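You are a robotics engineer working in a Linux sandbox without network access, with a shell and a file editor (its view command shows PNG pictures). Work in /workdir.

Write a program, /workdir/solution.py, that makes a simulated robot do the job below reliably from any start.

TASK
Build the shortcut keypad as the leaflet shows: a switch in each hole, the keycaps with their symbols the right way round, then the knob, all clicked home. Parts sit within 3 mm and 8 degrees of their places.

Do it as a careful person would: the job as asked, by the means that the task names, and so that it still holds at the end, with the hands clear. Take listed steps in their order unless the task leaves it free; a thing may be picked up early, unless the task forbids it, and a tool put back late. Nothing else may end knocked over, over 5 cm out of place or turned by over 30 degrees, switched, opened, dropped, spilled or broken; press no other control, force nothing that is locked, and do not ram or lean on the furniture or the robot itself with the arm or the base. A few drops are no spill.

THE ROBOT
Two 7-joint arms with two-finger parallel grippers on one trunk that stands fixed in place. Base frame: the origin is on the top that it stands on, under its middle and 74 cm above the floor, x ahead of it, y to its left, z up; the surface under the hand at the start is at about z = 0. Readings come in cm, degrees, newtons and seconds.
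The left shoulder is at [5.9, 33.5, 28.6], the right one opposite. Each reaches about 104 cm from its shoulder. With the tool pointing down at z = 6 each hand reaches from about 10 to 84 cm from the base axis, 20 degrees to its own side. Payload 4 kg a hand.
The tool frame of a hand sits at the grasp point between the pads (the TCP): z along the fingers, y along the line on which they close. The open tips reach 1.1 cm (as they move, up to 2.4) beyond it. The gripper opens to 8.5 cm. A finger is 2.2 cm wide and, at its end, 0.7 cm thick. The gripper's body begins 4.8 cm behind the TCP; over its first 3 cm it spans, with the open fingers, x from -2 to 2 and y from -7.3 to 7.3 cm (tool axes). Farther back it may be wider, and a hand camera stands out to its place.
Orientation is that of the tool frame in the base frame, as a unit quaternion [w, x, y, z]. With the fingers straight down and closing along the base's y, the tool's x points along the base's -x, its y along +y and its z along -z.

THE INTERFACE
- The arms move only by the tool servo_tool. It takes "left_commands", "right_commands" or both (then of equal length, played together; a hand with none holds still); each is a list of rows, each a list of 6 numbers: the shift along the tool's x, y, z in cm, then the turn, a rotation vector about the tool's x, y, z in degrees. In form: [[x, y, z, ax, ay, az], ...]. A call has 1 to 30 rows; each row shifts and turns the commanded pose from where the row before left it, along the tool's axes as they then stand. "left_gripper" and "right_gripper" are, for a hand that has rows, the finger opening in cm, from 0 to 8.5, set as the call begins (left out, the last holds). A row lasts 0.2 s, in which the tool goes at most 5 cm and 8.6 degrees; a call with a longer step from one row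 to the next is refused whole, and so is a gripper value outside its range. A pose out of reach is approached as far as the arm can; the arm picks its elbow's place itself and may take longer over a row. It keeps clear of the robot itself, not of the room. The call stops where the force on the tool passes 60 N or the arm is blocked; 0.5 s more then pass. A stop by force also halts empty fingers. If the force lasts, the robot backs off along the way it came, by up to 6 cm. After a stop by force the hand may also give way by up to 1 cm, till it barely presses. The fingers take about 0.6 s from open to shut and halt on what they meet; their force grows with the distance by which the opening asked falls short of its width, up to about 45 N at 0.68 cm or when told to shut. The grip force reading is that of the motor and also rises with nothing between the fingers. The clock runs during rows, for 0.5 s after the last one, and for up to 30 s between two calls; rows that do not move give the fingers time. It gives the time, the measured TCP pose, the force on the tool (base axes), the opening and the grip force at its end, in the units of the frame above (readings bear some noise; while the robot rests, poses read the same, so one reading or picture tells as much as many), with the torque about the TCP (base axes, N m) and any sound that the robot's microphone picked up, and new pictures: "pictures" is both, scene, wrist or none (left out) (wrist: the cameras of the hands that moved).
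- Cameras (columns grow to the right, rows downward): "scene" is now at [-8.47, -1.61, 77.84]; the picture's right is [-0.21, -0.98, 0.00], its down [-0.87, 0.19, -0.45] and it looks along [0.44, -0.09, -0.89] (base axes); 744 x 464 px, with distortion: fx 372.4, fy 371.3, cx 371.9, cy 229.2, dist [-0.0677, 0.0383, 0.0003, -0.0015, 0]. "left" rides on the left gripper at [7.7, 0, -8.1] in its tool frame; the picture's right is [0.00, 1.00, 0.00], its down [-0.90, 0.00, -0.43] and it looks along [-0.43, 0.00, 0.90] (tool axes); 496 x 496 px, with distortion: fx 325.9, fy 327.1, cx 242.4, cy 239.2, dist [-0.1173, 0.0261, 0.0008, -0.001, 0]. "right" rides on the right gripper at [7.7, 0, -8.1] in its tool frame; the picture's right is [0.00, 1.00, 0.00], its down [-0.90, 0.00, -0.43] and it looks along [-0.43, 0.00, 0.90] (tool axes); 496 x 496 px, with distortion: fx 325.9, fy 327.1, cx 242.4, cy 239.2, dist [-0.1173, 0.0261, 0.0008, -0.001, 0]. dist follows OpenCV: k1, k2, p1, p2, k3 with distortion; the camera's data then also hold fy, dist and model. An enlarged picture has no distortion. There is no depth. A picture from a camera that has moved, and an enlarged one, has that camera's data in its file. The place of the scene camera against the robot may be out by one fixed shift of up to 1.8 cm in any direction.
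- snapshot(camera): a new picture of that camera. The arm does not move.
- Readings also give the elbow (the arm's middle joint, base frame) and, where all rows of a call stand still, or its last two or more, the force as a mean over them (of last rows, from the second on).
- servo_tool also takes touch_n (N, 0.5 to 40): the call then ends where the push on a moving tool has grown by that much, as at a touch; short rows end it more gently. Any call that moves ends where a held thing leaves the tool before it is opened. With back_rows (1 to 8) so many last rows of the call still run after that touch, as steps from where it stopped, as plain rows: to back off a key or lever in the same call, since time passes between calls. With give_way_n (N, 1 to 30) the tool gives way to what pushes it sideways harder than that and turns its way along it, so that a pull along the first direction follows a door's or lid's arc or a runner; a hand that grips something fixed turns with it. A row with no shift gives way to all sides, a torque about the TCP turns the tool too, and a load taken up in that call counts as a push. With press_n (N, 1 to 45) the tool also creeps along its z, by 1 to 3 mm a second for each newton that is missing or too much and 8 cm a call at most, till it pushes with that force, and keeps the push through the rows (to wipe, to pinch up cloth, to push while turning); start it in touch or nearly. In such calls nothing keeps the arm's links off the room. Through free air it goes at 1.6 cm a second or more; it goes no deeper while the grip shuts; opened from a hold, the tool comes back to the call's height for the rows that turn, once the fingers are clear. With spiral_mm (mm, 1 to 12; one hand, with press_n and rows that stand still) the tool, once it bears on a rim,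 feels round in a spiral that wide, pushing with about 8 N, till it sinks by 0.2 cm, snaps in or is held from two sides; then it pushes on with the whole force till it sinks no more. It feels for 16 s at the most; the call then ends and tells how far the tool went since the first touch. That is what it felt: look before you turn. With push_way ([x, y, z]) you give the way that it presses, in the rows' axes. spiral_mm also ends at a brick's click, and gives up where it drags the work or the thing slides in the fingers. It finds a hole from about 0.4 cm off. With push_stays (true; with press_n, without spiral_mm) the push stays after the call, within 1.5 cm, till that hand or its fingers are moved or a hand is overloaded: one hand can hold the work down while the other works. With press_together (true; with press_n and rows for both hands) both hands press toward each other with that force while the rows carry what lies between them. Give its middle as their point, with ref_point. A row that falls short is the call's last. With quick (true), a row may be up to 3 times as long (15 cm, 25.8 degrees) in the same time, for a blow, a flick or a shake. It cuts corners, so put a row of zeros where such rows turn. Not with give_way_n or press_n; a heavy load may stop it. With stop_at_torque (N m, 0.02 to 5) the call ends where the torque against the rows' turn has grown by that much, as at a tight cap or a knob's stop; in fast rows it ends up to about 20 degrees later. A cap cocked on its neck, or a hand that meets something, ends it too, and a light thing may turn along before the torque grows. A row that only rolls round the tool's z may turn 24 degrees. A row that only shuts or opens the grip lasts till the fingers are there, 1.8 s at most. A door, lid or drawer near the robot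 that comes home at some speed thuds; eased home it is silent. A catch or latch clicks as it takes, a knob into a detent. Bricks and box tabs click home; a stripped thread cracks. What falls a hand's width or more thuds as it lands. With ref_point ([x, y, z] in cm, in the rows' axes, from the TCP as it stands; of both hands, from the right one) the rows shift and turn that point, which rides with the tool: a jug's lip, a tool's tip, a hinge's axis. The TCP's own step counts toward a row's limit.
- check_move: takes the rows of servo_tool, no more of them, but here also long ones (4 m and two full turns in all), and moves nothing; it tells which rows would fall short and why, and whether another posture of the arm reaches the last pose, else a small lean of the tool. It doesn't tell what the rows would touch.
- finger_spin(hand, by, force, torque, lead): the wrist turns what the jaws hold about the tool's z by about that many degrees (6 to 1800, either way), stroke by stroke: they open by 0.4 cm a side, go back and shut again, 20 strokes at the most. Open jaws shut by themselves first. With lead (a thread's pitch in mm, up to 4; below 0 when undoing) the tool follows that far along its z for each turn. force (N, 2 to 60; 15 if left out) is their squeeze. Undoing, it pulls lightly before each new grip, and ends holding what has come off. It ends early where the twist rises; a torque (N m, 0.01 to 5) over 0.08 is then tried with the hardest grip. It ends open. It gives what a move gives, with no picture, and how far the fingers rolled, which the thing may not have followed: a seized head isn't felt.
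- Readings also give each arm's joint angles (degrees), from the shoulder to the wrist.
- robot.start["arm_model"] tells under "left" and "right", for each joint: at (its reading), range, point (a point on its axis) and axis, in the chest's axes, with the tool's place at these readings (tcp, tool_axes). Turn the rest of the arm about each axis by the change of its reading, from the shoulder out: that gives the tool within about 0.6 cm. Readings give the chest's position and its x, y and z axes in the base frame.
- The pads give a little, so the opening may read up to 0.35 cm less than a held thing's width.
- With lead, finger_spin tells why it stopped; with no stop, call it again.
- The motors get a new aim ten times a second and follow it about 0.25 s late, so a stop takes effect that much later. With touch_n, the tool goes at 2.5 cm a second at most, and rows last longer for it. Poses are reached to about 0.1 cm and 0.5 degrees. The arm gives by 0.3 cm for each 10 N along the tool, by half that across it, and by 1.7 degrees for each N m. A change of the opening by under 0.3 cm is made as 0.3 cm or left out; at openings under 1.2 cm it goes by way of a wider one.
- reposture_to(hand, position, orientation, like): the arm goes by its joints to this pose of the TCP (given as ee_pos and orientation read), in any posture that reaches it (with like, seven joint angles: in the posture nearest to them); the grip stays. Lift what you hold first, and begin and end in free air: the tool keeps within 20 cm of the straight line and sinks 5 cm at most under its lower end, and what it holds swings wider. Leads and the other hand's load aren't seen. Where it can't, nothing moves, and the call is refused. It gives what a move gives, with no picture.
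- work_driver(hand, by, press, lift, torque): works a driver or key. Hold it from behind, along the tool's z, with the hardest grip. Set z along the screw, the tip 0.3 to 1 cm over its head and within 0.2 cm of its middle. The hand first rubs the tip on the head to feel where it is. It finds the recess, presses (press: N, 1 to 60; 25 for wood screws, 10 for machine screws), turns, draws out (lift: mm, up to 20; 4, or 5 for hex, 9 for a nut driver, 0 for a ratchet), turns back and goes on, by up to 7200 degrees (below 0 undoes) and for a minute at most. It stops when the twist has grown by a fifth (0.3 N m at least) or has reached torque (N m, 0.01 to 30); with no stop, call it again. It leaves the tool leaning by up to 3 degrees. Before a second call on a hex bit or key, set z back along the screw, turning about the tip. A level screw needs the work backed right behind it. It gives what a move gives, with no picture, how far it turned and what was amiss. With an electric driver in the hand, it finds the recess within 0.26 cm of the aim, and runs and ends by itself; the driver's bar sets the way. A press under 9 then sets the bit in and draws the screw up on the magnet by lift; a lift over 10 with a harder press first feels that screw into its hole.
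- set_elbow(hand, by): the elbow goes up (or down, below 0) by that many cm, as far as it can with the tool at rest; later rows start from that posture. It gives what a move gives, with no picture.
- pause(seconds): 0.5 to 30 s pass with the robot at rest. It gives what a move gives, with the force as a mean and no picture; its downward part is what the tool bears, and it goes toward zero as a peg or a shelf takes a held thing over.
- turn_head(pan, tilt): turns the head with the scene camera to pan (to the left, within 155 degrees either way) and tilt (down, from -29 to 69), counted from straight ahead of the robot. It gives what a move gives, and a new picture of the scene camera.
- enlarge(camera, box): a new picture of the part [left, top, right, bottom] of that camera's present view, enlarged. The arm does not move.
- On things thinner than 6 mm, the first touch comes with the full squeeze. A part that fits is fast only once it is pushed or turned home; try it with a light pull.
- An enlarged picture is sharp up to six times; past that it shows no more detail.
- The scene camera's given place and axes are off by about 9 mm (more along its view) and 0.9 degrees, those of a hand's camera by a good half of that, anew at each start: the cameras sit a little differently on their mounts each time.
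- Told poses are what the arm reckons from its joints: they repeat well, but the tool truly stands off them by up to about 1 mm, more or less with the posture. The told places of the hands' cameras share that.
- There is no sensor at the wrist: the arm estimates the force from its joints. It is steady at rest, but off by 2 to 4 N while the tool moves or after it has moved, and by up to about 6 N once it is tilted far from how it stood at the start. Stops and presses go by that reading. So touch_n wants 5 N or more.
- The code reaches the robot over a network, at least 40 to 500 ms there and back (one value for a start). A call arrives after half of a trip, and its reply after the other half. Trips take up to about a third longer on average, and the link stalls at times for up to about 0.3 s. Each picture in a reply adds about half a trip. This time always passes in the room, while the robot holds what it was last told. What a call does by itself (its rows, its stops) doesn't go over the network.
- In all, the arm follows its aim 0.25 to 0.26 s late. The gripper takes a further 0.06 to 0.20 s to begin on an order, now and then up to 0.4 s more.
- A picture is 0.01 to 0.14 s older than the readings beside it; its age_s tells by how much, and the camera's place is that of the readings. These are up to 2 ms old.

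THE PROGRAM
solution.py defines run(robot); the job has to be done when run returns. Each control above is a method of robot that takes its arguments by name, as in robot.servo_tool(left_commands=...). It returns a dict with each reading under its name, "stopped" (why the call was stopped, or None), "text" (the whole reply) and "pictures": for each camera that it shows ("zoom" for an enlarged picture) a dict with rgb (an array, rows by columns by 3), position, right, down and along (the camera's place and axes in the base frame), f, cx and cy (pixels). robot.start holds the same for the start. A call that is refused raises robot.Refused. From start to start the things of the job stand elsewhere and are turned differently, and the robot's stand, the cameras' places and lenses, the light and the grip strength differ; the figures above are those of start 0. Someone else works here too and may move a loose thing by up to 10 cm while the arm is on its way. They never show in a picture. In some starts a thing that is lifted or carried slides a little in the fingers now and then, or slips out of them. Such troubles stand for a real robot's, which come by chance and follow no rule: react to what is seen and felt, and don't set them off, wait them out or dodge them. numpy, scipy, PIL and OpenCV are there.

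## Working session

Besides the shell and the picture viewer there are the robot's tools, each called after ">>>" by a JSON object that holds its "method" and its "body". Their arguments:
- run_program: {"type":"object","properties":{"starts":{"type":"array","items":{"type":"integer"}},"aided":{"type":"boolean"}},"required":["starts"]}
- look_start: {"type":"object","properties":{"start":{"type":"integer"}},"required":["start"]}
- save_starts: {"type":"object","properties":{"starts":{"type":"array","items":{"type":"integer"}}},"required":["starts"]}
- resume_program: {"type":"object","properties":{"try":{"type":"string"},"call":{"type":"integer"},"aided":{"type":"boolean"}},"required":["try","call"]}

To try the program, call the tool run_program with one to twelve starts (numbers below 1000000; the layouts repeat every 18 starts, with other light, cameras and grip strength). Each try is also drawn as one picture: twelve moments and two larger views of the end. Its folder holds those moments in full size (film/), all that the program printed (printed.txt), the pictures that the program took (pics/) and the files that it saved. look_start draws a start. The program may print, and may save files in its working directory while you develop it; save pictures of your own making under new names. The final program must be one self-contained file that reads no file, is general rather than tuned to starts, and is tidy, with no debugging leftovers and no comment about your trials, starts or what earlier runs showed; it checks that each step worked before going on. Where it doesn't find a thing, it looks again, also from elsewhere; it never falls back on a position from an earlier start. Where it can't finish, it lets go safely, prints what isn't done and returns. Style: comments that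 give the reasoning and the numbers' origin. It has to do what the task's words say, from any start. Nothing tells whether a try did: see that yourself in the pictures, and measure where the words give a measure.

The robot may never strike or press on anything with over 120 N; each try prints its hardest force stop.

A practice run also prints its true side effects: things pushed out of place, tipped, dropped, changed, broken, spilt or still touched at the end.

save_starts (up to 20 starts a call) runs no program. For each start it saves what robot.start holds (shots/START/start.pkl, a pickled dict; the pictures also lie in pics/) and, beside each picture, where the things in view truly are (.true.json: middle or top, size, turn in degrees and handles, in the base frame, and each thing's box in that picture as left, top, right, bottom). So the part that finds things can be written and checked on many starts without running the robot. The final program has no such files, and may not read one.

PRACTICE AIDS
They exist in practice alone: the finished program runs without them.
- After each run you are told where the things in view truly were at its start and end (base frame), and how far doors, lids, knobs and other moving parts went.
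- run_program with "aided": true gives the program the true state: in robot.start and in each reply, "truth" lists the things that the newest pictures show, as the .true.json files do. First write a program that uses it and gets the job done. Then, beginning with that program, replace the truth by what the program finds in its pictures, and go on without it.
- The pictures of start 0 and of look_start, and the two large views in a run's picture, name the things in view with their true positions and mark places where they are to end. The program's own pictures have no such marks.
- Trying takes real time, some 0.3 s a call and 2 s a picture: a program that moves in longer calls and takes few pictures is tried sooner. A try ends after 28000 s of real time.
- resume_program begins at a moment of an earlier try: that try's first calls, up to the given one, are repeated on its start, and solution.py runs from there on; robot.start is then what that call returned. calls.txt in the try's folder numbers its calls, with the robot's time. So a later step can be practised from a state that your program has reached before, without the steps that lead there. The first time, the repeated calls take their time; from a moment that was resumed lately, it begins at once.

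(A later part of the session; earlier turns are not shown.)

```bash
cd /workdir && cat src/30_vision.py
```

```text
# ----------------------------------------------------------------------------------- vision

class Camera:
    """One of the robot's cameras, with what has been learnt about it."""

    def __init__(self, robot, name):
        self.robot, self.name = robot, name
        self.mount = np.eye(4)      # its true pose in its told frame
        self.zero = 0.0             # the told height at which the bench truly lies
        self.tint = np.ones(3)      # its colour cast

    def view(self, blockers=()):
        return View(self.robot.snapshot(camera=self.name)["pictures"][self.name], self, blockers)

    def close_up(self, guide, point, radius, blockers=()):
        """An enlarged view of the place where a plain one, the guide, shows that point."""
        share = np.clip(2 * radius / guide.pixel_size(point) / guide.size[1], 1 / 6, 1)
        size = (share * guide.size).astype(int)
        corner = np.clip(guide.project(point) - size / 2, 0, guide.size - size).astype(int)
        reply = self.robot.enlarge(camera=self.name, box=[*corner.tolist(), *(corner + size).tolist()])
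        return View(reply["pictures"]["zoom"], self, blockers)


class View:
    """A picture with its camera. blockers are the bodies that are known to be in the way."""

    def __init__(self, picture, camera, blockers=()):
        self.picture = picture
        self.tint = camera.tint.astype(np.float32)
        self.image = np.asarray(picture["rgb"], np.float32) / self.tint
        self.size = np.array(self.image.shape[1::-1])
        self.focal = np.array([picture["f"], picture.get("fy", picture["f"])], float)
        self.centre = np.array([picture["cx"], picture["cy"]], float)
        self.distortion = picture.get("dist")
        self.told = raised(frame(picture["position"]), -camera.zero)
        axes = np.column_stack([picture[axis] for axis in ("right", "down", "along")])
        self.told[:3, :3] = Rotation.from_matrix(axes).as_matrix()
        self.pose = self.told @ camera.mount
        self.eye = self.pose[:3, 3]
        self.blockers = list(blockers)
        self.blurred = {}

    def remounted(self, mount):
        other = copy.copy(self)
        other.pose = self.told @ mount
        other.eye = other.pose[:3, 3]
        return other

    def project(self, points, camera=None):
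        local = apply(inverse(self.pose if camera is None else camera), points)
        # The lens model holds only near the field of view, so what lies far outside is clipped.
        slope = np.clip(local[..., :2] / np.maximum(local[..., 2:], 1e-3), -1.5, 1.5)
        if self.distortion is not None:
            k1, k2, p1, p2, k3 = self.distortion
            x, y = slope[..., 0], slope[..., 1]
            r2 = x * x + y * y
            radial = 1 + r2 * (k1 + r2 * (k2 + r2 * k3))
            slope = np.stack([x * radial + 2 * p1 * x * y + p2 * (r2 + 2 * x * x),
                              y * radial + 2 * p2 * x * y + p1 * (r2 + 2 * y * y)], axis=-1)
        return slope * self.focal + self.centre

    def inside(self, pixels, border=0.0):
        return ((pixels >= border) & (pixels <= self.size - 1 - border)).all(axis=-1)

    def pixel_size(self, point):
        return float(np.linalg.norm(point - self.eye) / self.focal[0])

    def at_pixels(self, pixels, blur=0.5, smooth=cv2.INTER_LINEAR):
        """Colours at a two-dimensional array of pixel places."""
        blur = max(0.5, round(2 * blur) / 2)
        if blur not in self.blurred:
            self.blurred[blur] = cv2.GaussianBlur(self.image, (0, 0), blur)
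        return cv2.remap(self.blurred[blur], pixels.astype(np.float32), None, smooth,
                         borderMode=cv2.BORDER_REPLICATE)

    def at_grid(self, grid):
        """Colours at a regular grid of points, and which of them are in the picture."""
        pixels = self.project(grid)
        step = np.linalg.norm(grid[0, 1] - grid[0, 0]) / self.pixel_size(grid.mean(axis=(0, 1)))
        return self.at_pixels(pixels, 0.35 * step), self.inside(pixels)


def plane_grid(pose, half_x, half_y, step):
    """Points on the x-y plane of a pose; columns run along x and rows along y."""
    x, y = np.meshgrid(*[np.arange(-round(half / step), round(half / step) + 1) * step
                         for half in (half_x, half_y)])
    return apply(pose, np.dstack([x, y, np.zeros_like(x)]))


def facing(eye, point):
    """A pose at the point whose x-y plane faces the eye."""
    pose = frame(point)
    pose[:3, 2] = unit(point - eye)
    pose[:3, 0] = unit(np.cross(pose[:3, 2], (0.01, 0.02, 1)))
    pose[:3, 1] = np.cross(pose[:3, 2], pose[:3, 0])
    return pose


def render(bodies, eye, grid):
    """The bodies' colours along the rays through a grid, and which body each ray meets."""
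    which, colour, normal, _ = cast(bodies, eye, grid.reshape(-1, 3))
    lit = colour * (0.58 + 0.42 * np.maximum(normal[:, 2:], 0))   # the light comes from above
    return lit.reshape(grid.shape).astype(np.float32), which.reshape(grid.shape[:2])


def likeness(view, shape, pose):
    """The correlation of the picture with the shape drawn at that pose, 1 at best."""
    corners = apply(pose, np.vstack([solid.corners for solid in shape]))
    middle = (corners.min(axis=0) + corners.max(axis=0)) / 2
    radius = np.linalg.norm(corners - middle, axis=1).max()
    grid = plane_grid(facing(view.eye, middle), radius, radius, radius / 45)
    drawn, which = render([(shape, pose), *view.blockers], view.eye, grid)
    seen, visible = view.at_grid(grid)
    use = cv2.erode(((which == 0) & visible).astype(np.uint8), np.ones((3, 3))) > 0
    if use.sum() < 200:
        return 0.0
    return float(np.corrcoef(cv2.GaussianBlur(drawn, (0, 0), 0.6)[use].ravel(),
                             seen[use].ravel())[0, 1])


def visible_edges(view, shape, pose):
    """Points on the edges that the shape shows (in its frame), with their pixels and the
    directions along the edges in the picture."""
    pixel = view.pixel_size(pose[:3, 3])
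    points, directions = edge_points(shape, 3 * pixel)
    world, along = apply(pose, points), directions @ pose[:3, :3].T
    sideways = unit(np.cross(world - view.eye, along)) * pixel
    # Rays to both sides tell whether the point shows as one clean step between two faces.
    probes = np.concatenate([world + k * sideways for k in (-2.4, -0.6, 0.6, 2.4)])
    which, colour, normal, depth = (
        values.reshape(4, len(points), *values.shape[1:])
        for values in cast([(shape, pose), *view.blockers], view.eye, probes))

    def alike(i, j):
        return ((which[i] == which[j]) & (np.abs(colour[i] - colour[j]).sum(axis=1) < 0.05)
                & (np.linalg.norm(normal[i] - normal[j], axis=1) < 0.6))

    behind = (depth - 1) * view.focal[0] * pixel
    own = ((np.abs(behind[1:3]) < 6 * pixel) & (which[1:3] == 0)).any(axis=0)
    use = own & alike(0, 1) & alike(2, 3) & ~alike(1, 2) & ((which <= 0) | (behind > 0.5)).all(axis=0)
    pixels = view.project(world[use])
    return points[use], pixels, unit(view.project(world[use] + 0.01 * along[use]) - pixels)


def slide_onto_edges(view, shape, pose, half):
    """Shifts a shape sideways, by up to half cm, to where most of its edges meet edges of the
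    picture. Steps in brightness count by their ratio, so that shade makes no difference."""
    _, pixels, tangent = visible_edges(view, shape, pose)
    if not len(pixels):
        return pose
    soft = cv2.GaussianBlur(np.log(view.image + 15), (0, 0), 1.5)
    slopes = [cv2.Sobel(soft, -1, *order) / 8 for order in ((1, 0), (0, 1))]
    places = plane_grid(pose, half, half, 2 * view.pixel_size(pose[:3, 3])).reshape(-1, 3)
    trial = (pixels + (view.project(places) - view.project(pose[:3, 3]))[:, None]).astype(np.float32)
    slope_x, slope_y = (cv2.remap(slope, trial, None, cv2.INTER_NEAREST) for slope in slopes)
    across = np.linalg.norm(slope_y * tangent[:, :1] - slope_x * tangent[:, 1:], axis=2)
    best = places[np.minimum(across, 0.05).sum(axis=1).argmax()]
    return shifted(pose, best - pose[:3, 3])


def match_edges(view, shape, pose, reach):
    """Pairs points on the shape's visible edges with the edges of the picture.

    Gives the points (in the shape's frame), the pixels where their edges were found within
    reach pixels, the directions across the edges, and weights that are 0 where none was found.
    """
    points, pixels, tangent = visible_edges(view, shape, pose)
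    inside = view.inside(pixels, reach + 3)
    points, pixels, tangent = points[inside], pixels[inside], tangent[inside]
    if not len(points):
        return points, pixels, pixels, np.zeros(0)
    across = tangent[:, ::-1] * (-1, 1)
    offsets = np.arange(-reach - 1, reach + 1.01, 0.25)
    line = pixels[:, None] + offsets[:, None] * across[:, None]
    profile = sum(view.at_pixels(line + k * tangent[:, None], 0.5, cv2.INTER_CUBIC)
                  for k in (-1, 0, 1)) / 3
    slope = np.linalg.norm(profile[:, 4:] - profile[:, :-4], axis=2)
    before, here, after = slope[:, :-2], slope[:, 1:-1], slope[:, 2:]
    offsets = offsets[3:-3]
    peaks = np.where((here >= before) & (here > after), here, 0)
    best = (np.arange(len(points)), (peaks / (1 + (offsets / reach) ** 2)).argmax(axis=1))
    bend = np.minimum(before[best] - 2 * here[best] + after[best], -1e-6)
    offset = offsets[best[1]] + 0.25 * np.clip((before[best] - after[best]) / (2 * bend), -1, 1)
    weight = np.clip((peaks[best] - 3) / 12, 0, 1)     # the grain makes slopes of about 3 levels
    return points, pixels + offset[:, None] * across, across, weight


def fit_edges(view, shape, pose, spread, reaches=(4, 2.5, 1.5)):
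    """Moves a shape till its edges lie on those of the picture.

    spread is the doubt about the given pose: x, y, z, yaw, pitch, roll in its own frame. Gives
    the new pose and the share of its edges that the picture confirms.
    """
    spread = np.maximum(spread, 1e-4)
    change, support = np.zeros(6), 0.0
    for reach in reaches:
        points, found, across, weight = match_edges(view, shape, pose @ nudge(change), reach)
        if weight.sum() < 8:
            return pose, 0.0

        def misses(trial):
            return ((view.project(apply(pose @ nudge(trial), points)) - found) * across).sum(axis=1)

        for _ in range(4):
            miss = misses(change)
            slopes = np.array([(misses(change + 1e-3 * axis) - miss) / 1e-3 for axis in np.eye(6)])
            trusted = slopes * weight / (1 + (4 * miss / reach) ** 2)
            change = change - np.linalg.solve(trusted @ slopes.T + np.diag(spread ** -2),
                                              trusted @ miss + change / spread ** 2)
        # Edges are found to a pixel, and the shapes are known to 0.02 cm.
        close = np.abs(misses(change)) < max(0.8, 0.025 / view.pixel_size(pose[:3, 3]))
        support = float(np.mean((weight > 0.15) & close))
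    return pose @ nudge(change), support


def local_peaks(values, window, least):
    """The (row, column) of the values that are the greatest in their window, greatest first."""
    tops = (values >= cv2.dilate(values, np.ones((window, window), np.uint8))) & (values > least)
    kept = []
    for peak in np.argwhere(tops)[np.argsort(-values[tops])]:
        if all(np.abs(peak - other).max() > window // 2 for other in kept):
            kept.append(peak)
    return [tuple(peak) for peak in kept]


# -------------------------------------------------------------------------- finding things

def keypad_shape(fitted):
    """The keypad with the parts of the given steps on it."""
    shape = PLATE + PLATE_FITTINGS
    for kind, place in fitted:
        shape = shape + [solid.moved((*place, kind.seat)) for solid in kind.shape]
    return shape


def fit_keypad(view, pose, fitted, spread, reaches=(5, 3, 1.5)):
    """Fits the plate's outline and screws, which stay in sight whatever is on the keypad."""
    with_parts = copy.copy(view)
    with_parts.blockers = view.blockers + [(keypad_shape(fitted)[len(PLATE):], pose)]
    return fit_edges(with_parts, PLATE, pose, spread, reaches)


def find_keypad(view, around, half, fitted, spread=(1, 1, 0, 5, 0, 0), yaw=None):
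    """The keypad's pose within half cm of a point at the plate's height, or None.

    If a yaw is given, the keypad has turned less than a quarter turn from it.
    """
    step = 0.2
    grid = plane_grid(frame(around), half + 9, half + 9, step)
    top, visible = view.at_grid(grid)
    visible &= render(view.blockers, view.eye, grid)[1] < 0
    visible = cv2.erode(visible.astype(np.uint8), np.ones((5, 5)))
    top = np.log(top + 20)
    slope_x, slope_y = (cv2.Sobel(top, -1, *order) / 8 for order in ((1, 0), (0, 1)))
    best, best_yaw = np.zeros((2, *visible.shape), np.float32)
    for angle in np.arange(-90, 90, 3) + (yaw or 0):
        # Looks for a rectangle of edges with the blank rim of the plate inside it.
        score, turn = 0, frame(yaw=angle)[:2, :2]
        for axis in (0, 1):
            edge = np.linalg.norm(slope_x * turn[0, axis] + slope_y * turn[1, axis], axis=2)
            edge = np.minimum(edge / 0.08, 1).astype(np.float32) * visible
            stencil = np.zeros((91, 91), np.float32)
            run = np.arange(0.3 - PLATE_HALF[1 - axis], PLATE_HALF[1 - axis] - 0.2, step)
            for side, (inset, vote) in itertools.product((-1, 1), ((0, 1), (0.7, -0.7))):
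                line = (np.outer(run, turn[:, 1 - axis])
                        + side * (PLATE_HALF[axis] - inset) * turn[:, axis])
                column, row = np.round(line / step + 45).astype(int).T
                np.add.at(stencil, (row, column), vote / len(run) / 4)
            score = score + cv2.filter2D(edge, -1, stencil, borderType=cv2.BORDER_CONSTANT)
        best_yaw[score > best] = angle
        best = np.maximum(best, score)
    shape, found = keypad_shape(fitted), []
    for peak in local_peaks(best, 7, 0.15)[:6]:
        for flip in (0, 180) if yaw is None else (0,):
            pose = frame(grid[peak], best_yaw[peak] + flip)
            pose = fit_keypad(view, pose, fitted, spread, (7, 4, 2.5, 1.5))[0]
            found.append((likeness(view, shape, pose), pose))
    score, pose = max(found, key=lambda entry: entry[0], default=(0, None))
    note("find_keypad", sorted([round(s, 2) for s, _ in found])[::-1][:4], pose)  #dbg
    return pose if score > 0.5 else None


def tint_of(view, keypad):
    """The picture's colour cast, from the grey rim of the plate."""
    rim = [[(x, y, 0) for x in np.arange(-5.5, 5.6, 0.5) for y in (-3.9, 3.3, 3.9)]]
    tint = np.median(view.at_pixels(view.project(apply(keypad, rim)))[0], axis=0)
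    tint *= view.tint / PLATE_GREY
    return tint / tint.mean()


def calibrate(camera, sightings, keypad, doubt):
    """Sets the camera's mount and tint by views of the bare keypad: (view, pose fitted in it).

    doubt is that about the keypad's x, y and yaw. Gives the keypad's better pose, and the
    share of its edges that the views then confirm.
    """
    # The plate's outline looks the same after half a turn.
    sightings = [(view, pose @ frame(yaw=0 if pose[:2, 0] @ keypad[:2, 0] > 0 else 180))
                 for view, pose in sightings]
    # The mounts are told to be off by about a centimetre and a degree at most.
    change, spread = np.zeros(9), np.r_[np.ones(6), doubt]

    def placed(trial):
        return keypad @ frame((trial[6], trial[7], 0), trial[8])

    def misses(trial, view, points, found, across):
        pixels = view.project(apply(placed(trial), points), view.told @ nudge(trial))
        return ((pixels - found) * across).sum(axis=1)

    def all_misses(trial):
        return np.concatenate([trial / spread] + [
            misses(trial, *match) * weight * 10 / len(weight) ** 0.5 for *match, weight in matches])

    for reach in (1.5, 6, 3, 2.5):
        matches = [(view, *match_edges(view, PLATE, pose, reach)) for view, pose in sightings]
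        matches = [match for match in matches if len(match[-1])]
        change = least_squares(all_misses, change, loss="soft_l1").x
        camera.mount = nudge(change)
        # From here on the edges are sought where all the views together put them.
        sightings = [(view.remounted(camera.mount), placed(change)) for view, _ in sightings]
    support = np.mean([np.mean((np.abs(misses(change, *match)) < 2) & (weight > 0.15))
                       for *match, weight in matches])
    camera.tint = np.median([tint_of(*sighting) for sighting in sightings], axis=0)
    note("calibrate", camera.name, len(sightings), change.round(3), "rms px", round(float(np.sqrt((all_misses(change)[9:] ** 2).sum() / len(sightings)) / 10), 2), camera.tint.round(2), round(camera.zero, 3), round(support, 2))  #dbg
    return placed(change), support


def sheet_pose(x, y, yaw):
    return frame((x, y, 0.2), yaw, roll=90 - SHEET_LEAN)


def find_leaflet(view, keypad):
    """The pose of the leaflet's stand, or None. It is sought facing the keypad, within 55 cm."""
    sheet = leaflet_print()
    bright = view.image.min(axis=2)

    def matcher(cell, blur):
        rows, columns = np.mgrid[3:sheet.shape[0] - 2:cell, 3:sheet.shape[1] - 2:cell]
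        points = np.c_[(columns.ravel() + 0.5) / 4 - SHEET_WIDTH / 2,
                       SHEET_HEIGHT - (rows.ravel() + 0.5) / 4, np.zeros(rows.size)]
        wanted = cv2.GaussianBlur(sheet, (0, 0), 4 * blur)[rows, columns].ravel()
        wanted = unit(wanted - wanted.mean())
        soft = cv2.GaussianBlur(bright, (0, 0), blur / view.pixel_size(keypad[:3, 3]))

        def correlation(pose, shifts):
            pixels = view.project(apply(pose, points) + shifts[:, None]).astype(np.float32)
            seen = cv2.remap(soft, pixels, None, cv2.INTER_LINEAR)
            return unit(seen - seen.mean(axis=1, keepdims=True)) @ wanted
        return points, correlation

    rough, tries = matcher(8, 0.8)[1], []
    in_front = plane_grid(frame((0, 30, 0)), 35, 25, 1.5).reshape(-1, 3)
    for yaw in range(0, 360, 5):
        shifts = apply(frame((*keypad[:2, 3], 0), yaw), in_front)
        scores = rough(sheet_pose(0, 0, yaw), shifts)
        tries.append((scores.max(), (*shifts[scores.argmax(), :2], yaw)))
    fine, results = matcher(3, 0.3)[1], []
    for _, start in sorted(tries, reverse=True)[:8]:
        simplex = np.vstack([start, start + np.diag([1.0, 1.0, 3.0])])
        results.append(minimize(lambda place: -fine(sheet_pose(*place), np.zeros((1, 3)))[0], start,
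                                method="Nelder-Mead",
                                options=dict(initial_simplex=simplex, xatol=0.05, fatol=1e-3)))
    best = min(results, key=lambda result: result.fun)
    note("leaflet", best.x.round(1), [round(-float(r.fun), 2) for r in results])  #dbg
    return frame((*best.x[:2], 0), best.x[2]) if -best.fun > 0.58 else None


# Scores from which a thing counts as a part, and from which no other reading is tried.
LIKELY, SURE = 0.68, 0.77


@dataclass(eq=False)
class Part:
    """A loose part as last seen. Its kind is None for a thing that is only in the way."""
    kind: Kind
    pose: np.ndarray
    score: float

    @property
    def middle(self):
        return apply(self.pose, (0, 0, self.kind.height / 2 if self.kind else 0.8))


def lowest(shape, pose):
    return min(apply(pose, solid.corners)[:, 2].min() for solid in shape)


def resting(kind, tilt, floor):
    """The pose of a part that lies on a top at that tilt, with its middle over the origin."""
    pose = frame(pitch=tilt) @ frame((0, 0, -kind.height / 2))
    return raised(pose, floor - lowest(kind.shape, pose))


def recognise(view, point, ground, floor, lying):
    """The parts that best explain the blot at a point, one of each kind that its colours allow.

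    Each is drawn at every turn and slid over the picture. Its score is the share of the blot's
    difference from the bare ground, a function of a grid, that the drawing accounts for.
    """
    step = float(np.clip(view.pixel_size(point), 0.07, 0.1))
    plane = facing(view.eye, point)
    patch, inner = plane_grid(plane, 2.3, 2.3, step), plane_grid(plane, 1.5, 1.5, step)
    seen = view.at_grid(patch)[0]
    odd = ((seen - ground(patch)) ** 2).sum(axis=2)
    gain = odd - (seen ** 2).sum(axis=2)
    round_blot = (np.linalg.norm(inner - point, axis=2) < 1.5).astype(np.float32)
    blot = cv2.matchTemplate(odd, round_blot, cv2.TM_CCORR).max()
    hues = unit(seen[np.linalg.norm(patch - point, axis=2) < 1.5])
    margin, parts = (len(patch) - len(inner)) // 2, []
    for kind in KINDS:
        if np.mean(hues @ unit(kind.shape[0].colour) > 0.985) < 0.06:
            continue
        best = Part(kind, None, 0.0)
        for tilt in kind.rests if lying else (0,):
            rest = resting(kind, tilt, floor)
            height = apply(rest, (0, 0, kind.height / 2))[2]
            for yaw in range(0, 360 // kind.symmetry if tilt in (0, 180) else 360, 15):
                pose = frame(point - (0, 0, height), yaw) @ rest
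                drawn, which = render([(kind.shape, pose)], view.eye, inner)
                mask = (which == 0).astype(np.float32)
                drawn = cv2.GaussianBlur(drawn, (0, 0), 0.7) * (
                    mask / (cv2.GaussianBlur(mask, (0, 0), 0.7) + 1e-6))[..., None]
                # The exposure is unknown, so the drawing is scaled to fit at each place.
                score = (cv2.matchTemplate(gain, mask, cv2.TM_CCORR) + cv2.matchTemplate(
                    seen, drawn, cv2.TM_CCORR) ** 2 / (drawn ** 2).sum()) / blot
                row, column = np.unravel_index(score.argmax(), score.shape)
                if score[row, column] > best.score:
                    ray = apply(plane, ((column - margin) * step, (row - margin) * step, 0)) - view.eye
                    middle = view.eye + ray * (height - view.eye[2]) / ray[2]
                    best = Part(kind, frame((*middle[:2], 0), yaw) @ rest, float(score[row, column]))
        if best.pose is not None:
            parts.append(best)
    return parts


def refine(view, part):
    """The part with its edges fitted, and scored by how well the picture then agrees."""
    shape, pixel = part.kind.shape, view.pixel_size(part.middle)
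    reaches = np.maximum(np.array([0.16, 0.1, 0.05]) / pixel, 1.5)
    pose, support = fit_edges(view, shape, part.pose, (0.2, 0.2, 0.03, 6, 0, 0)
                              if tilt_of(part.pose) < 1 else (0.1, 0.1, 0.1, 3, 3, 3), reaches)
    # The outline says nothing about the symbol's way round.
    turns = [pose @ frame(yaw=yaw) for yaw in range(0, 360 // part.kind.symmetry, 90)]
    scores = [likeness(view, shape, turned) for turned in turns]
    part.dbg = (round(part.score, 2), round(support, 2), np.round(scores, 2).tolist())  #dbg
    result = Part(part.kind, turns[np.argmax(scores)], (part.score + support + max(scores)) / 3)
    result.dbg = part.dbg  #dbg
    return result


def in_sight(view, point):
    """Whether a part with its middle there would be in the picture, and mostly uncovered."""
    outline = apply(facing(view.eye, point), np.c_[disc(1.3, 8), np.zeros(8)])
    which, _, _, depth = cast(view.blockers, view.eye, np.vstack([point, outline]))
    hidden = (which >= 0) & (depth < 1 + 1.0 / np.linalg.norm(point - view.eye))
    return not hidden[0] and hidden.sum() <= 3 and view.inside(view.project(outline)).all()


def find_parts(view, around, half, floor=0.0, tipped=False):
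    """The small things that lie on a top within half cm of a point, and are in sight."""
    step, level = 0.1, floor + 0.8
    grid = plane_grid(frame((*around[:2], level)), half + 3, half + 3, step)
    top, visible = view.at_grid(grid)
    # A median over 5 cm wipes out the parts, but keeps the mat's edges.
    bare = cv2.medianBlur(np.clip(top, 0, 255).astype(np.uint8), 51).astype(np.float32)
    odd = np.linalg.norm(top - bare, axis=2) / (bare.mean(axis=2) + 20)
    heat = cv2.GaussianBlur(np.minimum(odd, 0.7) * visible, (0, 0), 0.55 / step)

    def ground(points):
        rays = points - view.eye
        flat = view.eye[:2] + rays[..., :2] * (level - view.eye[2]) / rays[..., 2:]
        return cv2.remap(bare, ((flat - grid[0, 0, :2]) / step).astype(np.float32), None,
                         cv2.INTER_LINEAR, borderMode=cv2.BORDER_REPLICATE)

    def best_of(point, lying):
        options = sorted(recognise(view, point, ground, floor, lying), key=lambda part: -part.score)
        return [refine(view, part) for part in options[:2] if part.score > 0.28]

    parts = []
    for peak in local_peaks(heat, 19, 0.17):
        point = grid[peak]
        if np.abs(point - around)[:2].max() > half or not in_sight(view, point):
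            continue
        options = best_of(point, False)
        if tipped and all(part.score < SURE for part in options):
            options += best_of(point, True)
        part = max(options, key=lambda part: part.score, default=None)
        if options: note("   blot", point[:2].round(1), round(float(heat[peak]), 2), [(o.kind.name[:6], round(tilt_of(o.pose)), round(o.score, 2), o.dbg) for o in sorted(options, key=lambda o: -o.score)[:2]], level=3)  #dbg
        if part is None or part.score < LIKELY:
            part = Part(None, frame((*point[:2], floor)), 0.0)
        parts.append(part)
    return parts
```

```bash
cd /workdir && cat src/40_arm.py src/50_job.py
```

```text
# ------------------------------------------------------------------------------------- arms

class Trouble(Exception):
    """A move or a check did not go as planned."""


class KeypadMoved(Trouble):
    """The keypad is no longer in sight of the hand."""


class Stuck(Exception):
    """The job cannot go on."""


STILL = [0.0] * 6
# Lengths from the arm model: shoulder to elbow, elbow to wrist, wrist to TCP.
UPPER_ARM, FOREARM, HAND = 42.0, 31.4, 31.0


def tool_pose(position, yaw, tilt=0.0):
    """Fingers down; a tilt swings them toward the side of the camera."""
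    return frame(position, yaw, 180 + tilt)


def glide(start, goal, step, bend):
    """Poses from one station to another, at most step cm and bend degrees apart.

    A station is the six numbers of nudge(). Its yaw is not wrapped, so it tells which way round
    the wrist has to turn.
    """
    change = goal - start
    count = int(max(np.linalg.norm(change[:3]) / step, np.linalg.norm(change[3:]) / bend)) + 1
    return [nudge(start + change * share) for share in np.linspace(0, 1, count + 1)]


def rows_along(poses):
    return [np.r_[apply(inverse(one), other[:3, 3]), turn_between(one, other)].tolist()
            for one, other in zip(poses, poses[1:])]


class Arm:
    """One arm with its hand and camera. Its heights count from the bench once it has felt it."""

    def __init__(self, robot, name):
        self.robot, self.name = robot, name
        self.readings = dict(robot.start)
        model = robot.start["arm_model"][name]
        self.shoulder = np.add(model["point"][1], robot.start["chest position"])
        self.last_joint_sense = np.sign(np.dot(model["axis"][6], -np.array(model["tool_axes"][2])))
        self.camera = Camera(robot, name)
        # The camera rides on the hand, so its first picture shows where a held part will be.
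        self.guide = View(robot.start["pictures"][name], self.camera)
        self.held_in_guide = apply(self.pose, (0, 0, 2))

    def reading(self, name):
        return self.readings[f"{self.name}_{name}"]

    @property
    def pose(self):
        pose = raised(frame(self.reading("ee_pos")), -self.camera.zero)
        pose[:3, :3] = Rotation.from_quat(np.roll(self.reading("orientation"), -1)).as_matrix()
        return pose

    @property
    def gap(self):
        return self.reading("finger_gap")

    @property
    def fingers(self):
        return finger_shape(self.gap), self.pose

    def view(self):
        return self.camera.view([self.fingers])

    def close_up(self, blockers):
        """An enlarged view of the fingertips and what is between them."""
        return self.camera.close_up(self.guide, self.held_in_guide, 2.6, blockers)

    def bearing(self, pose):
        x, y, _ = apply(pose, (0, 0, -HAND)) - self.shoulder
        return float(np.degrees(np.arctan2(y, x)))

    def station(self, pose, yaw_near=None):
        """With the elbow up, the last joint is mid-range when the camera is on the side away
        from the shoulder; the yaw is counted within half a turn of that."""
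        if yaw_near is None:
            yaw_near = self.bearing(pose) + 180
        middle = np.array([yaw_near, 180, 0])
        return np.r_[pose[:3, 3], middle + wrap(angles_of(pose) - middle)]

    def here(self):
        pose, last_joint = self.pose, self.reading("joint angles")[6]
        return self.station(pose, self.bearing(pose) + 180 + self.last_joint_sense * last_joint)

    def elbow_for(self, pose):
        """The highest place of the elbow for that pose of the tool."""
        span = apply(pose, (0, 0, -HAND)) - self.shoulder
        length, along = np.linalg.norm(span), unit(span)
        foot = min((UPPER_ARM ** 2 - FOREARM ** 2 + length ** 2) / (2 * length), UPPER_ARM)
        upward = unit(np.array([0, 0, 1]) - along * along[2])
        return self.shoulder + foot * along + np.sqrt(UPPER_ARM ** 2 - foot ** 2) * upward

    def strain(self, pose):
        """A cost that grows toward the ends of the arm's reach and of the last joint's range."""
        span = np.linalg.norm(apply(pose, (0, 0, -HAND)) - self.shoulder)
        wound = abs(wrap(yaw_of(pose) - self.bearing(pose) - 180))
        if not 25.5 < span < UPPER_ARM + FOREARM - 0.8 or wound > 172:
            return np.inf
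        return 15 * max(span - 67, 30 - span, 0) + 4 * max(wound - 135, 0)

    def can_follow(self, way):
        """Asks the robot whether the tool gets from here through all these stations."""
        poses = [self.pose]
        for start, goal in zip([self.here(), *way], way):
            poses += glide(start, goal, 40, 90)[1:]
        try:
            text = self.robot.check_move(**{self.name + "_commands": rows_along(poses)})["text"]
        except self.robot.Refused:
            note("check refused", len(poses))  #dbg
            return False
        if "fall short" in text: note("   check", self.name, np.round(way).astype(int)[:, :5].tolist(), text[28:150].replace("\n", " "))  #dbg
        return "fall short" not in text

    def servo(self, rows, gap=None, **options):
        options[self.name + "_commands"] = rows
        if gap is not None:
            options[self.name + "_gripper"] = float(gap)
        reply = self.robot.servo_tool(**options)
        self.readings.update(reply)
        if reply["stopped"] and "touch_n" not in options: note("   STOP", reply["stopped"], self.pose)  #dbg
        return reply

    def move(self, goal, gap=None):
        """Goes straight to a station through free air; rows are kept under 5 cm and 8.6 degrees."""
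        for _ in range(6):
            rows = rows_along(glide(self.here(), goal, 4.5, 8))
            stopped = self.servo(rows[:29] + [STILL], gap)["stopped"]
            if stopped:
                raise Trouble(f"the {self.name} arm was stopped: {stopped}")
            miss = self.here() - goal
            if np.linalg.norm(miss[:3]) < 0.4 and np.abs(miss[3:]).max() < 2:
                return
            if len(rows) < 30: note("   move missed by", miss.round(2), self.reading("force"))  #dbg
            if np.linalg.norm(self.reading("force")) > 15:
                break
        raise Trouble(f"the {self.name} arm does not reach its goal")

    def move_near(self, pose, gap=None):
        self.move(self.station(pose, self.here()[3]), gap)

    def follow(self, way, gap=None):
        for station in way:
            self.move(station, gap)
            # Turning the wrist lets the elbow sink, toward the bench and into other postures.
            sunk = self.elbow_for(self.pose)[2] - self.reading("elbow")[2]
            if sunk > 4:
                self.readings.update(self.robot.set_elbow(hand=self.name, by=float(sunk - 1)))
                note("   elbow", round(float(sunk), 1), round(float(self.elbow_for(self.pose)[2] - self.reading("elbow")[2]), 1), (self.here() - station).round(2))  #dbg

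    def settle(self, pose, within):
        """Mends a small error sideways. The joints stick and then overshoot by about 0.05 cm,
        so each move takes only a little over half of it."""
        for _ in range(5):
            miss = (self.pose - pose)[:2, 3]
            note("   settle", (self.pose - pose)[:3, 3].round(2), turn_between(pose, self.pose).round(1), level=2)  #dbg
            if np.linalg.norm(miss) < within:
                return
            self.shift((*(-0.55 * miss), 0))

    def shift(self, by):
        self.servo([[*(np.asarray(by) @ self.pose[:3, :3]).tolist(), 0.0, 0.0, 0.0], STILL])

    def sink(self, force, briskly=0.0, slowly=0.0):
        """Goes straight down, so many cm briskly and then slowly, till the push has grown by the
        force. A stop takes 0.25 s, which adds 20 N at 0.45 cm a row and 4 N at 0.1 cm.

        Gives whether something has stopped it, and whether a click was heard on the way.
        """
        rows, clicked = [], False
        for depth, step in ((briskly, 0.45), (slowly, 0.1)):
            count = int(np.ceil(depth / step))
            rows += [[*(-depth / count * self.pose[2, :3]).tolist(), 0.0, 0.0, 0.0]
                     for _ in range(count)]
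        for done in range(0, len(rows), 30):
            reply = self.servo(rows[done:done + 30], touch_n=force)
            clicked |= "snap" in reply["text"] or "click" in str(reply.get("heard"))
            note("   sink", force, round(float(self.pose[2, 3]), 2), self.reading("force"), reply.get("heard"), str(reply["stopped"])[:70], level=2)  #dbg
            if reply["stopped"]:
                return True, clicked
        return False, clicked

    def set_gap(self, gap):
        if self.servo([STILL] * 3, gap)["stopped"]:
            raise Trouble(f"the {self.name} fingers were stopped")


# ------------------------------------------------------------------------------ the workplace

# The leaflet's stand, upright in the frame of the sheet's lower edge.
STAND = [Solid(WHITE, (rectangle(-21.5, 21.5, -0.5, 20), -0.3),
               (rectangle(-21.5, 21.5, 14.8, 20), 26.3))]
UNKNOWN_THING = [prism(BLACK, disc(1.2, 12), 0, 1.7)]
KEYPAD_BLOCK = [PLATE[0], prism(BLACK, oblong(6.3, 2.7), 0, 2.0)]
OVERHEAD = 33.0     # TCP height at which the fingertips pass 4 cm over the stand
CARRY = 4.4         # a carried part clears the keys by 0.8 cm, and has no far way to fall
WINDINGS = (0, 70, -70, 130, -130)


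@functools.lru_cache(maxsize=None)
def hand_points(gap):
    return np.vstack([edge_points(finger_shape(gap), 0.5, ends=True)[0],
                      edge_points(WRIST_SHAPE, 2.5, ends=True)[0]])


def room_between(points, bodies):
    return min((solid.distance(apply(inverse(pose), points)).min()
                for shape, pose in bodies for solid in shape), default=np.inf)


class Workplace:
    """What is known about the bench, how it is found out, and how the arms get about."""

    def __init__(self, robot):
        self.robot = robot
        self.scene = Camera(robot, "scene")
        self.arms = [Arm(robot, "left"), Arm(robot, "right")]
        self.working = None     # the one arm that is not parked
        self.keypad = None
        self.stand = None
        self.margin = 5.0       # kept from the stand; the scene camera starts out up to 4 cm off
        self.loose = []         # the things that lie about
        self.fitted = []        # the steps that are done

    # Getting about

    def headroom(self, arm, poses, gap):
        """The least distance of hand and forearm from the stand, less the margin."""
        points = []
        for pose in poses:
            forearm = np.linspace(apply(pose, (0, 0, -HAND)), arm.elbow_for(pose), 8)
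            points += [apply(pose, hand_points(gap)), forearm - (0, 0, 5)]
        return room_between(np.vstack(points), [(STAND, self.stand)]) - self.margin

    def routes(self, arm, start, goal, gap):
        """Ways between two stations that keep off the stand, the plainest first."""
        def via(place, height):
            at = [np.r_[place, height, station[3], 180, 0] for station in (start, goal)]
            return [[(at[0] + at[1]) / 2, goal], [*at, goal]]

        low = max(min(start[2], goal[2]), CARRY + 2.6)
        over = [np.r_[end[:2], max(OVERHEAD, end[2]), end[3:]] for end in (start, goal)]
        in_the_open = (32, 0)
        least = min(0, self.headroom(arm, [nudge(start)], gap))
        for way in ([goal], *via(self.keypad[:2, 3], low), *via(in_the_open, low), [*over, goal],
                    *via(in_the_open, OVERHEAD)):
            poses = [pose for leg in zip([start, *way], way) for pose in glide(*leg, 3, 15)[1:]]
            if self.headroom(arm, poses, gap) >= least:
                yield way

    def engage(self, arm):
        if self.working is not arm:
            self.park()

    def way_to(self, arm, pose, gap, then=()):
        """A way to the pose that the arm can follow and go on from, or None."""
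        if arm.strain(pose) == np.inf:
            return None
        self.engage(arm)
        for way in itertools.islice(self.routes(arm, arm.here(), arm.station(pose), gap), 4):
            if arm.can_follow([*way, *then]):
                return way
        return None

    def travel(self, arm, pose, gap=None):
        """Takes the arm to the pose, with the other one parked; False if there is no way."""
        way = self.way_to(arm, pose, round(arm.gap, 1) if gap is None else gap)
        note("  travel", arm.name, pose, None if way is None else len(way), arm.reading("joint angles"), level=2)  #dbg
        if way is not None:
            self.working = arm
            arm.follow(way, gap)
        return way is not None

    def hover(self, arm, point, wound, gap):
        """Goes there, fingers down, with the last joint about so far from mid-range."""
        yaw = arm.bearing(tool_pose(point, 0)) + 180 + wound
        return self.travel(arm, tool_pose(point, yaw), gap)

    def hover_anyhow(self, arm, point, gap):
        return any(self.hover(arm, point, wound, gap) for wound in WINDINGS)

    def parking_pose(self, arm):
        """Ahead of the shoulder and higher than the stand, where the arm hides nothing."""
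        return tool_pose((45, np.sign(arm.shoulder[1]) * 43, 38), 180)

    def park(self):
        arm = self.working
        if arm is not None:
            if not self.travel(arm, self.parking_pose(arm), 3.0):
                raise Trouble(f"the {arm.name} arm finds no way back")
            self.working = None

    # Getting to know the cameras

    def prepare(self):
        for arm in self.arms:
            # The hands may start next to the stand, so they first go straight up.
            arm.move_near(raised(arm.pose, 38 - arm.pose[2, 3]))
            arm.follow([arm.station(self.parking_pose(arm))])
        for view in self.scene_views():
            self.keypad = find_keypad(view, (42, 0, PLATE_HEIGHT), 36, [])
            self.stand = None if self.keypad is None else find_leaflet(view, self.keypad)
            if self.stand is not None:
                break
        else:
            raise Trouble("the keypad and its leaflet are not to be seen")
        self.arms = [arm for arm in self.arms if self.calibrate_hand(arm)]
        if not self.arms:
            raise Trouble("neither hand gets a good view of the keypad")
        self.park()
        self.calibrate_scene()

    def scene_views(self):
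        """The bench from the head's usual direction and, if asked for more, from two others."""
        for pan in (0, -25, 25):
            yield View(self.robot.turn_head(pan=pan, tilt=58)["pictures"]["scene"], self.scene)

    def calibrate_hand(self, arm):
        """Feels the plate's height, then looks at it from all round; False if out of reach."""
        loosely = (1, 1, 1, 5, 1, 1)
        if not self.hover_anyhow(arm, raised(self.keypad, 17)[:3, 3], 0.0):
            return False
        seen = find_keypad(arm.view(), self.keypad[:3, 3], 14, [], loosely)
        if seen is None:
            return False
        seen = frame((*seen[:2, 3], PLATE_HEIGHT), yaw_of(seen))
        if self.margin > 2 and apart(seen, self.keypad) < 5:
            # The scene camera's error is common to the keypad and the stand.
            self.stand, self.margin = shifted(self.stand, (seen - self.keypad)[:3, 3]), 2.0
        self.keypad = seen
        if not self.hover_anyhow(arm, raised(seen, 5.5)[:3, 3], 0.0):
            return False
        if not arm.sink(6, briskly=2.2, slowly=2.0)[0] or abs(arm.pose[2, 3] - fingertip(0) - PLATE_HEIGHT) > 0.5:
            arm.move_near(raised(arm.pose, 3.5))
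            return False
        arm.camera.zero += arm.pose[2, 3] - fingertip(0) - PLATE_HEIGHT
        arm.move_near(raised(arm.pose, 3.5))
        sightings = []
        # The last joint's angle, and where the plate is in the tool frame: near and far, left and
        # right, and on the camera's side of the fingers. The last two are spares.
        for wound, *place in ((0, 2, 0, 6), (80, 2, 0, 6), (40, 4, 5, 15), (-40, 1, -5, 15),
                              (-80, 2, 0, 6), (-130, 2, 0, 9), (130, 2, 0, 9)):
            yaw = arm.bearing(tool_pose(seen[:3, 3], 0)) + 180 + wound
            lookout = tool_pose(seen[:3, 3], yaw) @ inverse(frame(place))
            if len(sightings) < 5 and self.travel(arm, lookout, 0.0):
                view = arm.view()
                pose = find_keypad(view, seen[:3, 3], 2, [], loosely)
                if pose is not None and apart(pose, seen) < 2.5:
                    sightings.append((view, pose))
        if len(sightings) < 3:
            return False
        self.keypad, support = calibrate(arm.camera, sightings, seen, (2, 2, 5))
        note("keypad", self.keypad)  #dbg
        return support > 0.7

    def calibrate_scene(self):
        """Sets the scene camera by the keypad as the hands know it, then finds the stand anew."""
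        view = next(self.scene_views())
        rough = find_keypad(view, self.keypad[:3, 3], 4, [])
        if rough is not None and apart(rough, self.keypad) < 5:
            close = self.scene.close_up(view, rough[:3, 3], 9)
            pose = fit_keypad(close, rough, [], (1, 1, 2, 3, 1, 1), (12, 6, 3, 1.5))[0]
            calibrate(self.scene, [(close, pose)], self.keypad, (0.02, 0.02, 0.1))
            stand = find_leaflet(View(view.picture, self.scene), self.keypad)
            if stand is not None:
                self.stand, self.margin = stand, 1.2

    # Looking

    def big_things(self):
        return [(STAND, self.stand), (keypad_shape(self.fitted), self.keypad)]

    def take_stock(self, view, around, half, tipped):
        """Replaces what was known within half cm of a point by what the view shows there."""
        view.blockers += self.big_things()
        found = find_parts(view, around, half, tipped=tipped)
        self.loose = found + [
            old for old in self.loose
            if all(np.linalg.norm(old.middle - new.middle) > 1.6 for new in found)
            and not (np.abs(old.middle - around)[:2].max() < half - 0.5 and in_sight(view, old.middle))]
        return found

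    def survey(self, view, tipped):
        """Goes through the bench round the keypad in tiles that are enlarged about 3.5 times."""
        for x, y in itertools.product((13, 42, 71), (-31, 0, 31)):
            middle = np.array([x, y, 0.8])
            self.take_stock(self.scene.close_up(view, middle, 16.5), middle, 16, tipped)
        note("survey", [(p.kind.name[:3], p.middle[:2].round().astype(int).tolist(), round(p.score, 2), round(tilt_of(p.pose))) for p in self.loose if p.kind])  #dbg

    def refit_keypad(self, arm):
        """Measures the keypad with the hand's camera; gives the view, or None if it is gone."""
        view, closely = arm.view(), (0.3, 0.3, 0.1, 2, 0, 0)
        level = frame((*self.keypad[:2, 3], PLATE_HEIGHT), yaw_of(self.keypad))
        pose, support = fit_keypad(view, level, self.fitted, closely)
        note("  keypad fit", pose, round(support, 2), round(likeness(view, keypad_shape(self.fitted), pose), 2))  #dbg
        if support < 0.7:
            pose = find_keypad(view, level[:3, 3], 12, self.fitted, yaw=yaw_of(level))
            if pose is None:
                return None
            pose, support = fit_keypad(view, pose, self.fitted, closely)
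            note("  keypad found", pose, round(support, 2))  #dbg
        if support < 0.7:
            return None
        self.keypad = pose
        return view

    def seek_keypad(self):
        """After the keypad has been moved: finds it with the scene camera."""
        self.park()
        for view in self.scene_views():
            view.blockers = [(STAND, self.stand)]
            pose = find_keypad(view, self.keypad[:3, 3], 20, self.fitted, yaw=yaw_of(self.keypad))
            if pose is not None:
                self.keypad = pose
                return
        raise Trouble("the keypad is not to be seen")

    def search(self, kind):
        """Looks for a kind of part: with the head from three sides, then with a hand from above."""
        def found():
            return any(part.kind is kind for part in self.loose)

        self.park()
        for turn, view in enumerate(self.scene_views()):
            self.survey(view, tipped=turn > 0 or bool(self.fitted))
            if found():
                return
        places = plane_grid(frame((*self.keypad[:2, 3], 18)), 36, 36, 18).reshape(-1, 3)
        for place in sorted(places, key=lambda place: np.linalg.norm(place - self.keypad[:3, 3])):
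            arms = sorted(self.arms, key=lambda arm: np.linalg.norm(place - arm.shoulder))
            arm = next((arm for arm in arms if self.hover(arm, place, 0, 6.0)), None)
            if arm is not None:
                self.take_stock(arm.view(), apply(arm.pose, (6, 0, 0)), 14, tipped=True)
                if found():
                    return
        raise Stuck(f"the {kind.name} is not to be found")
```

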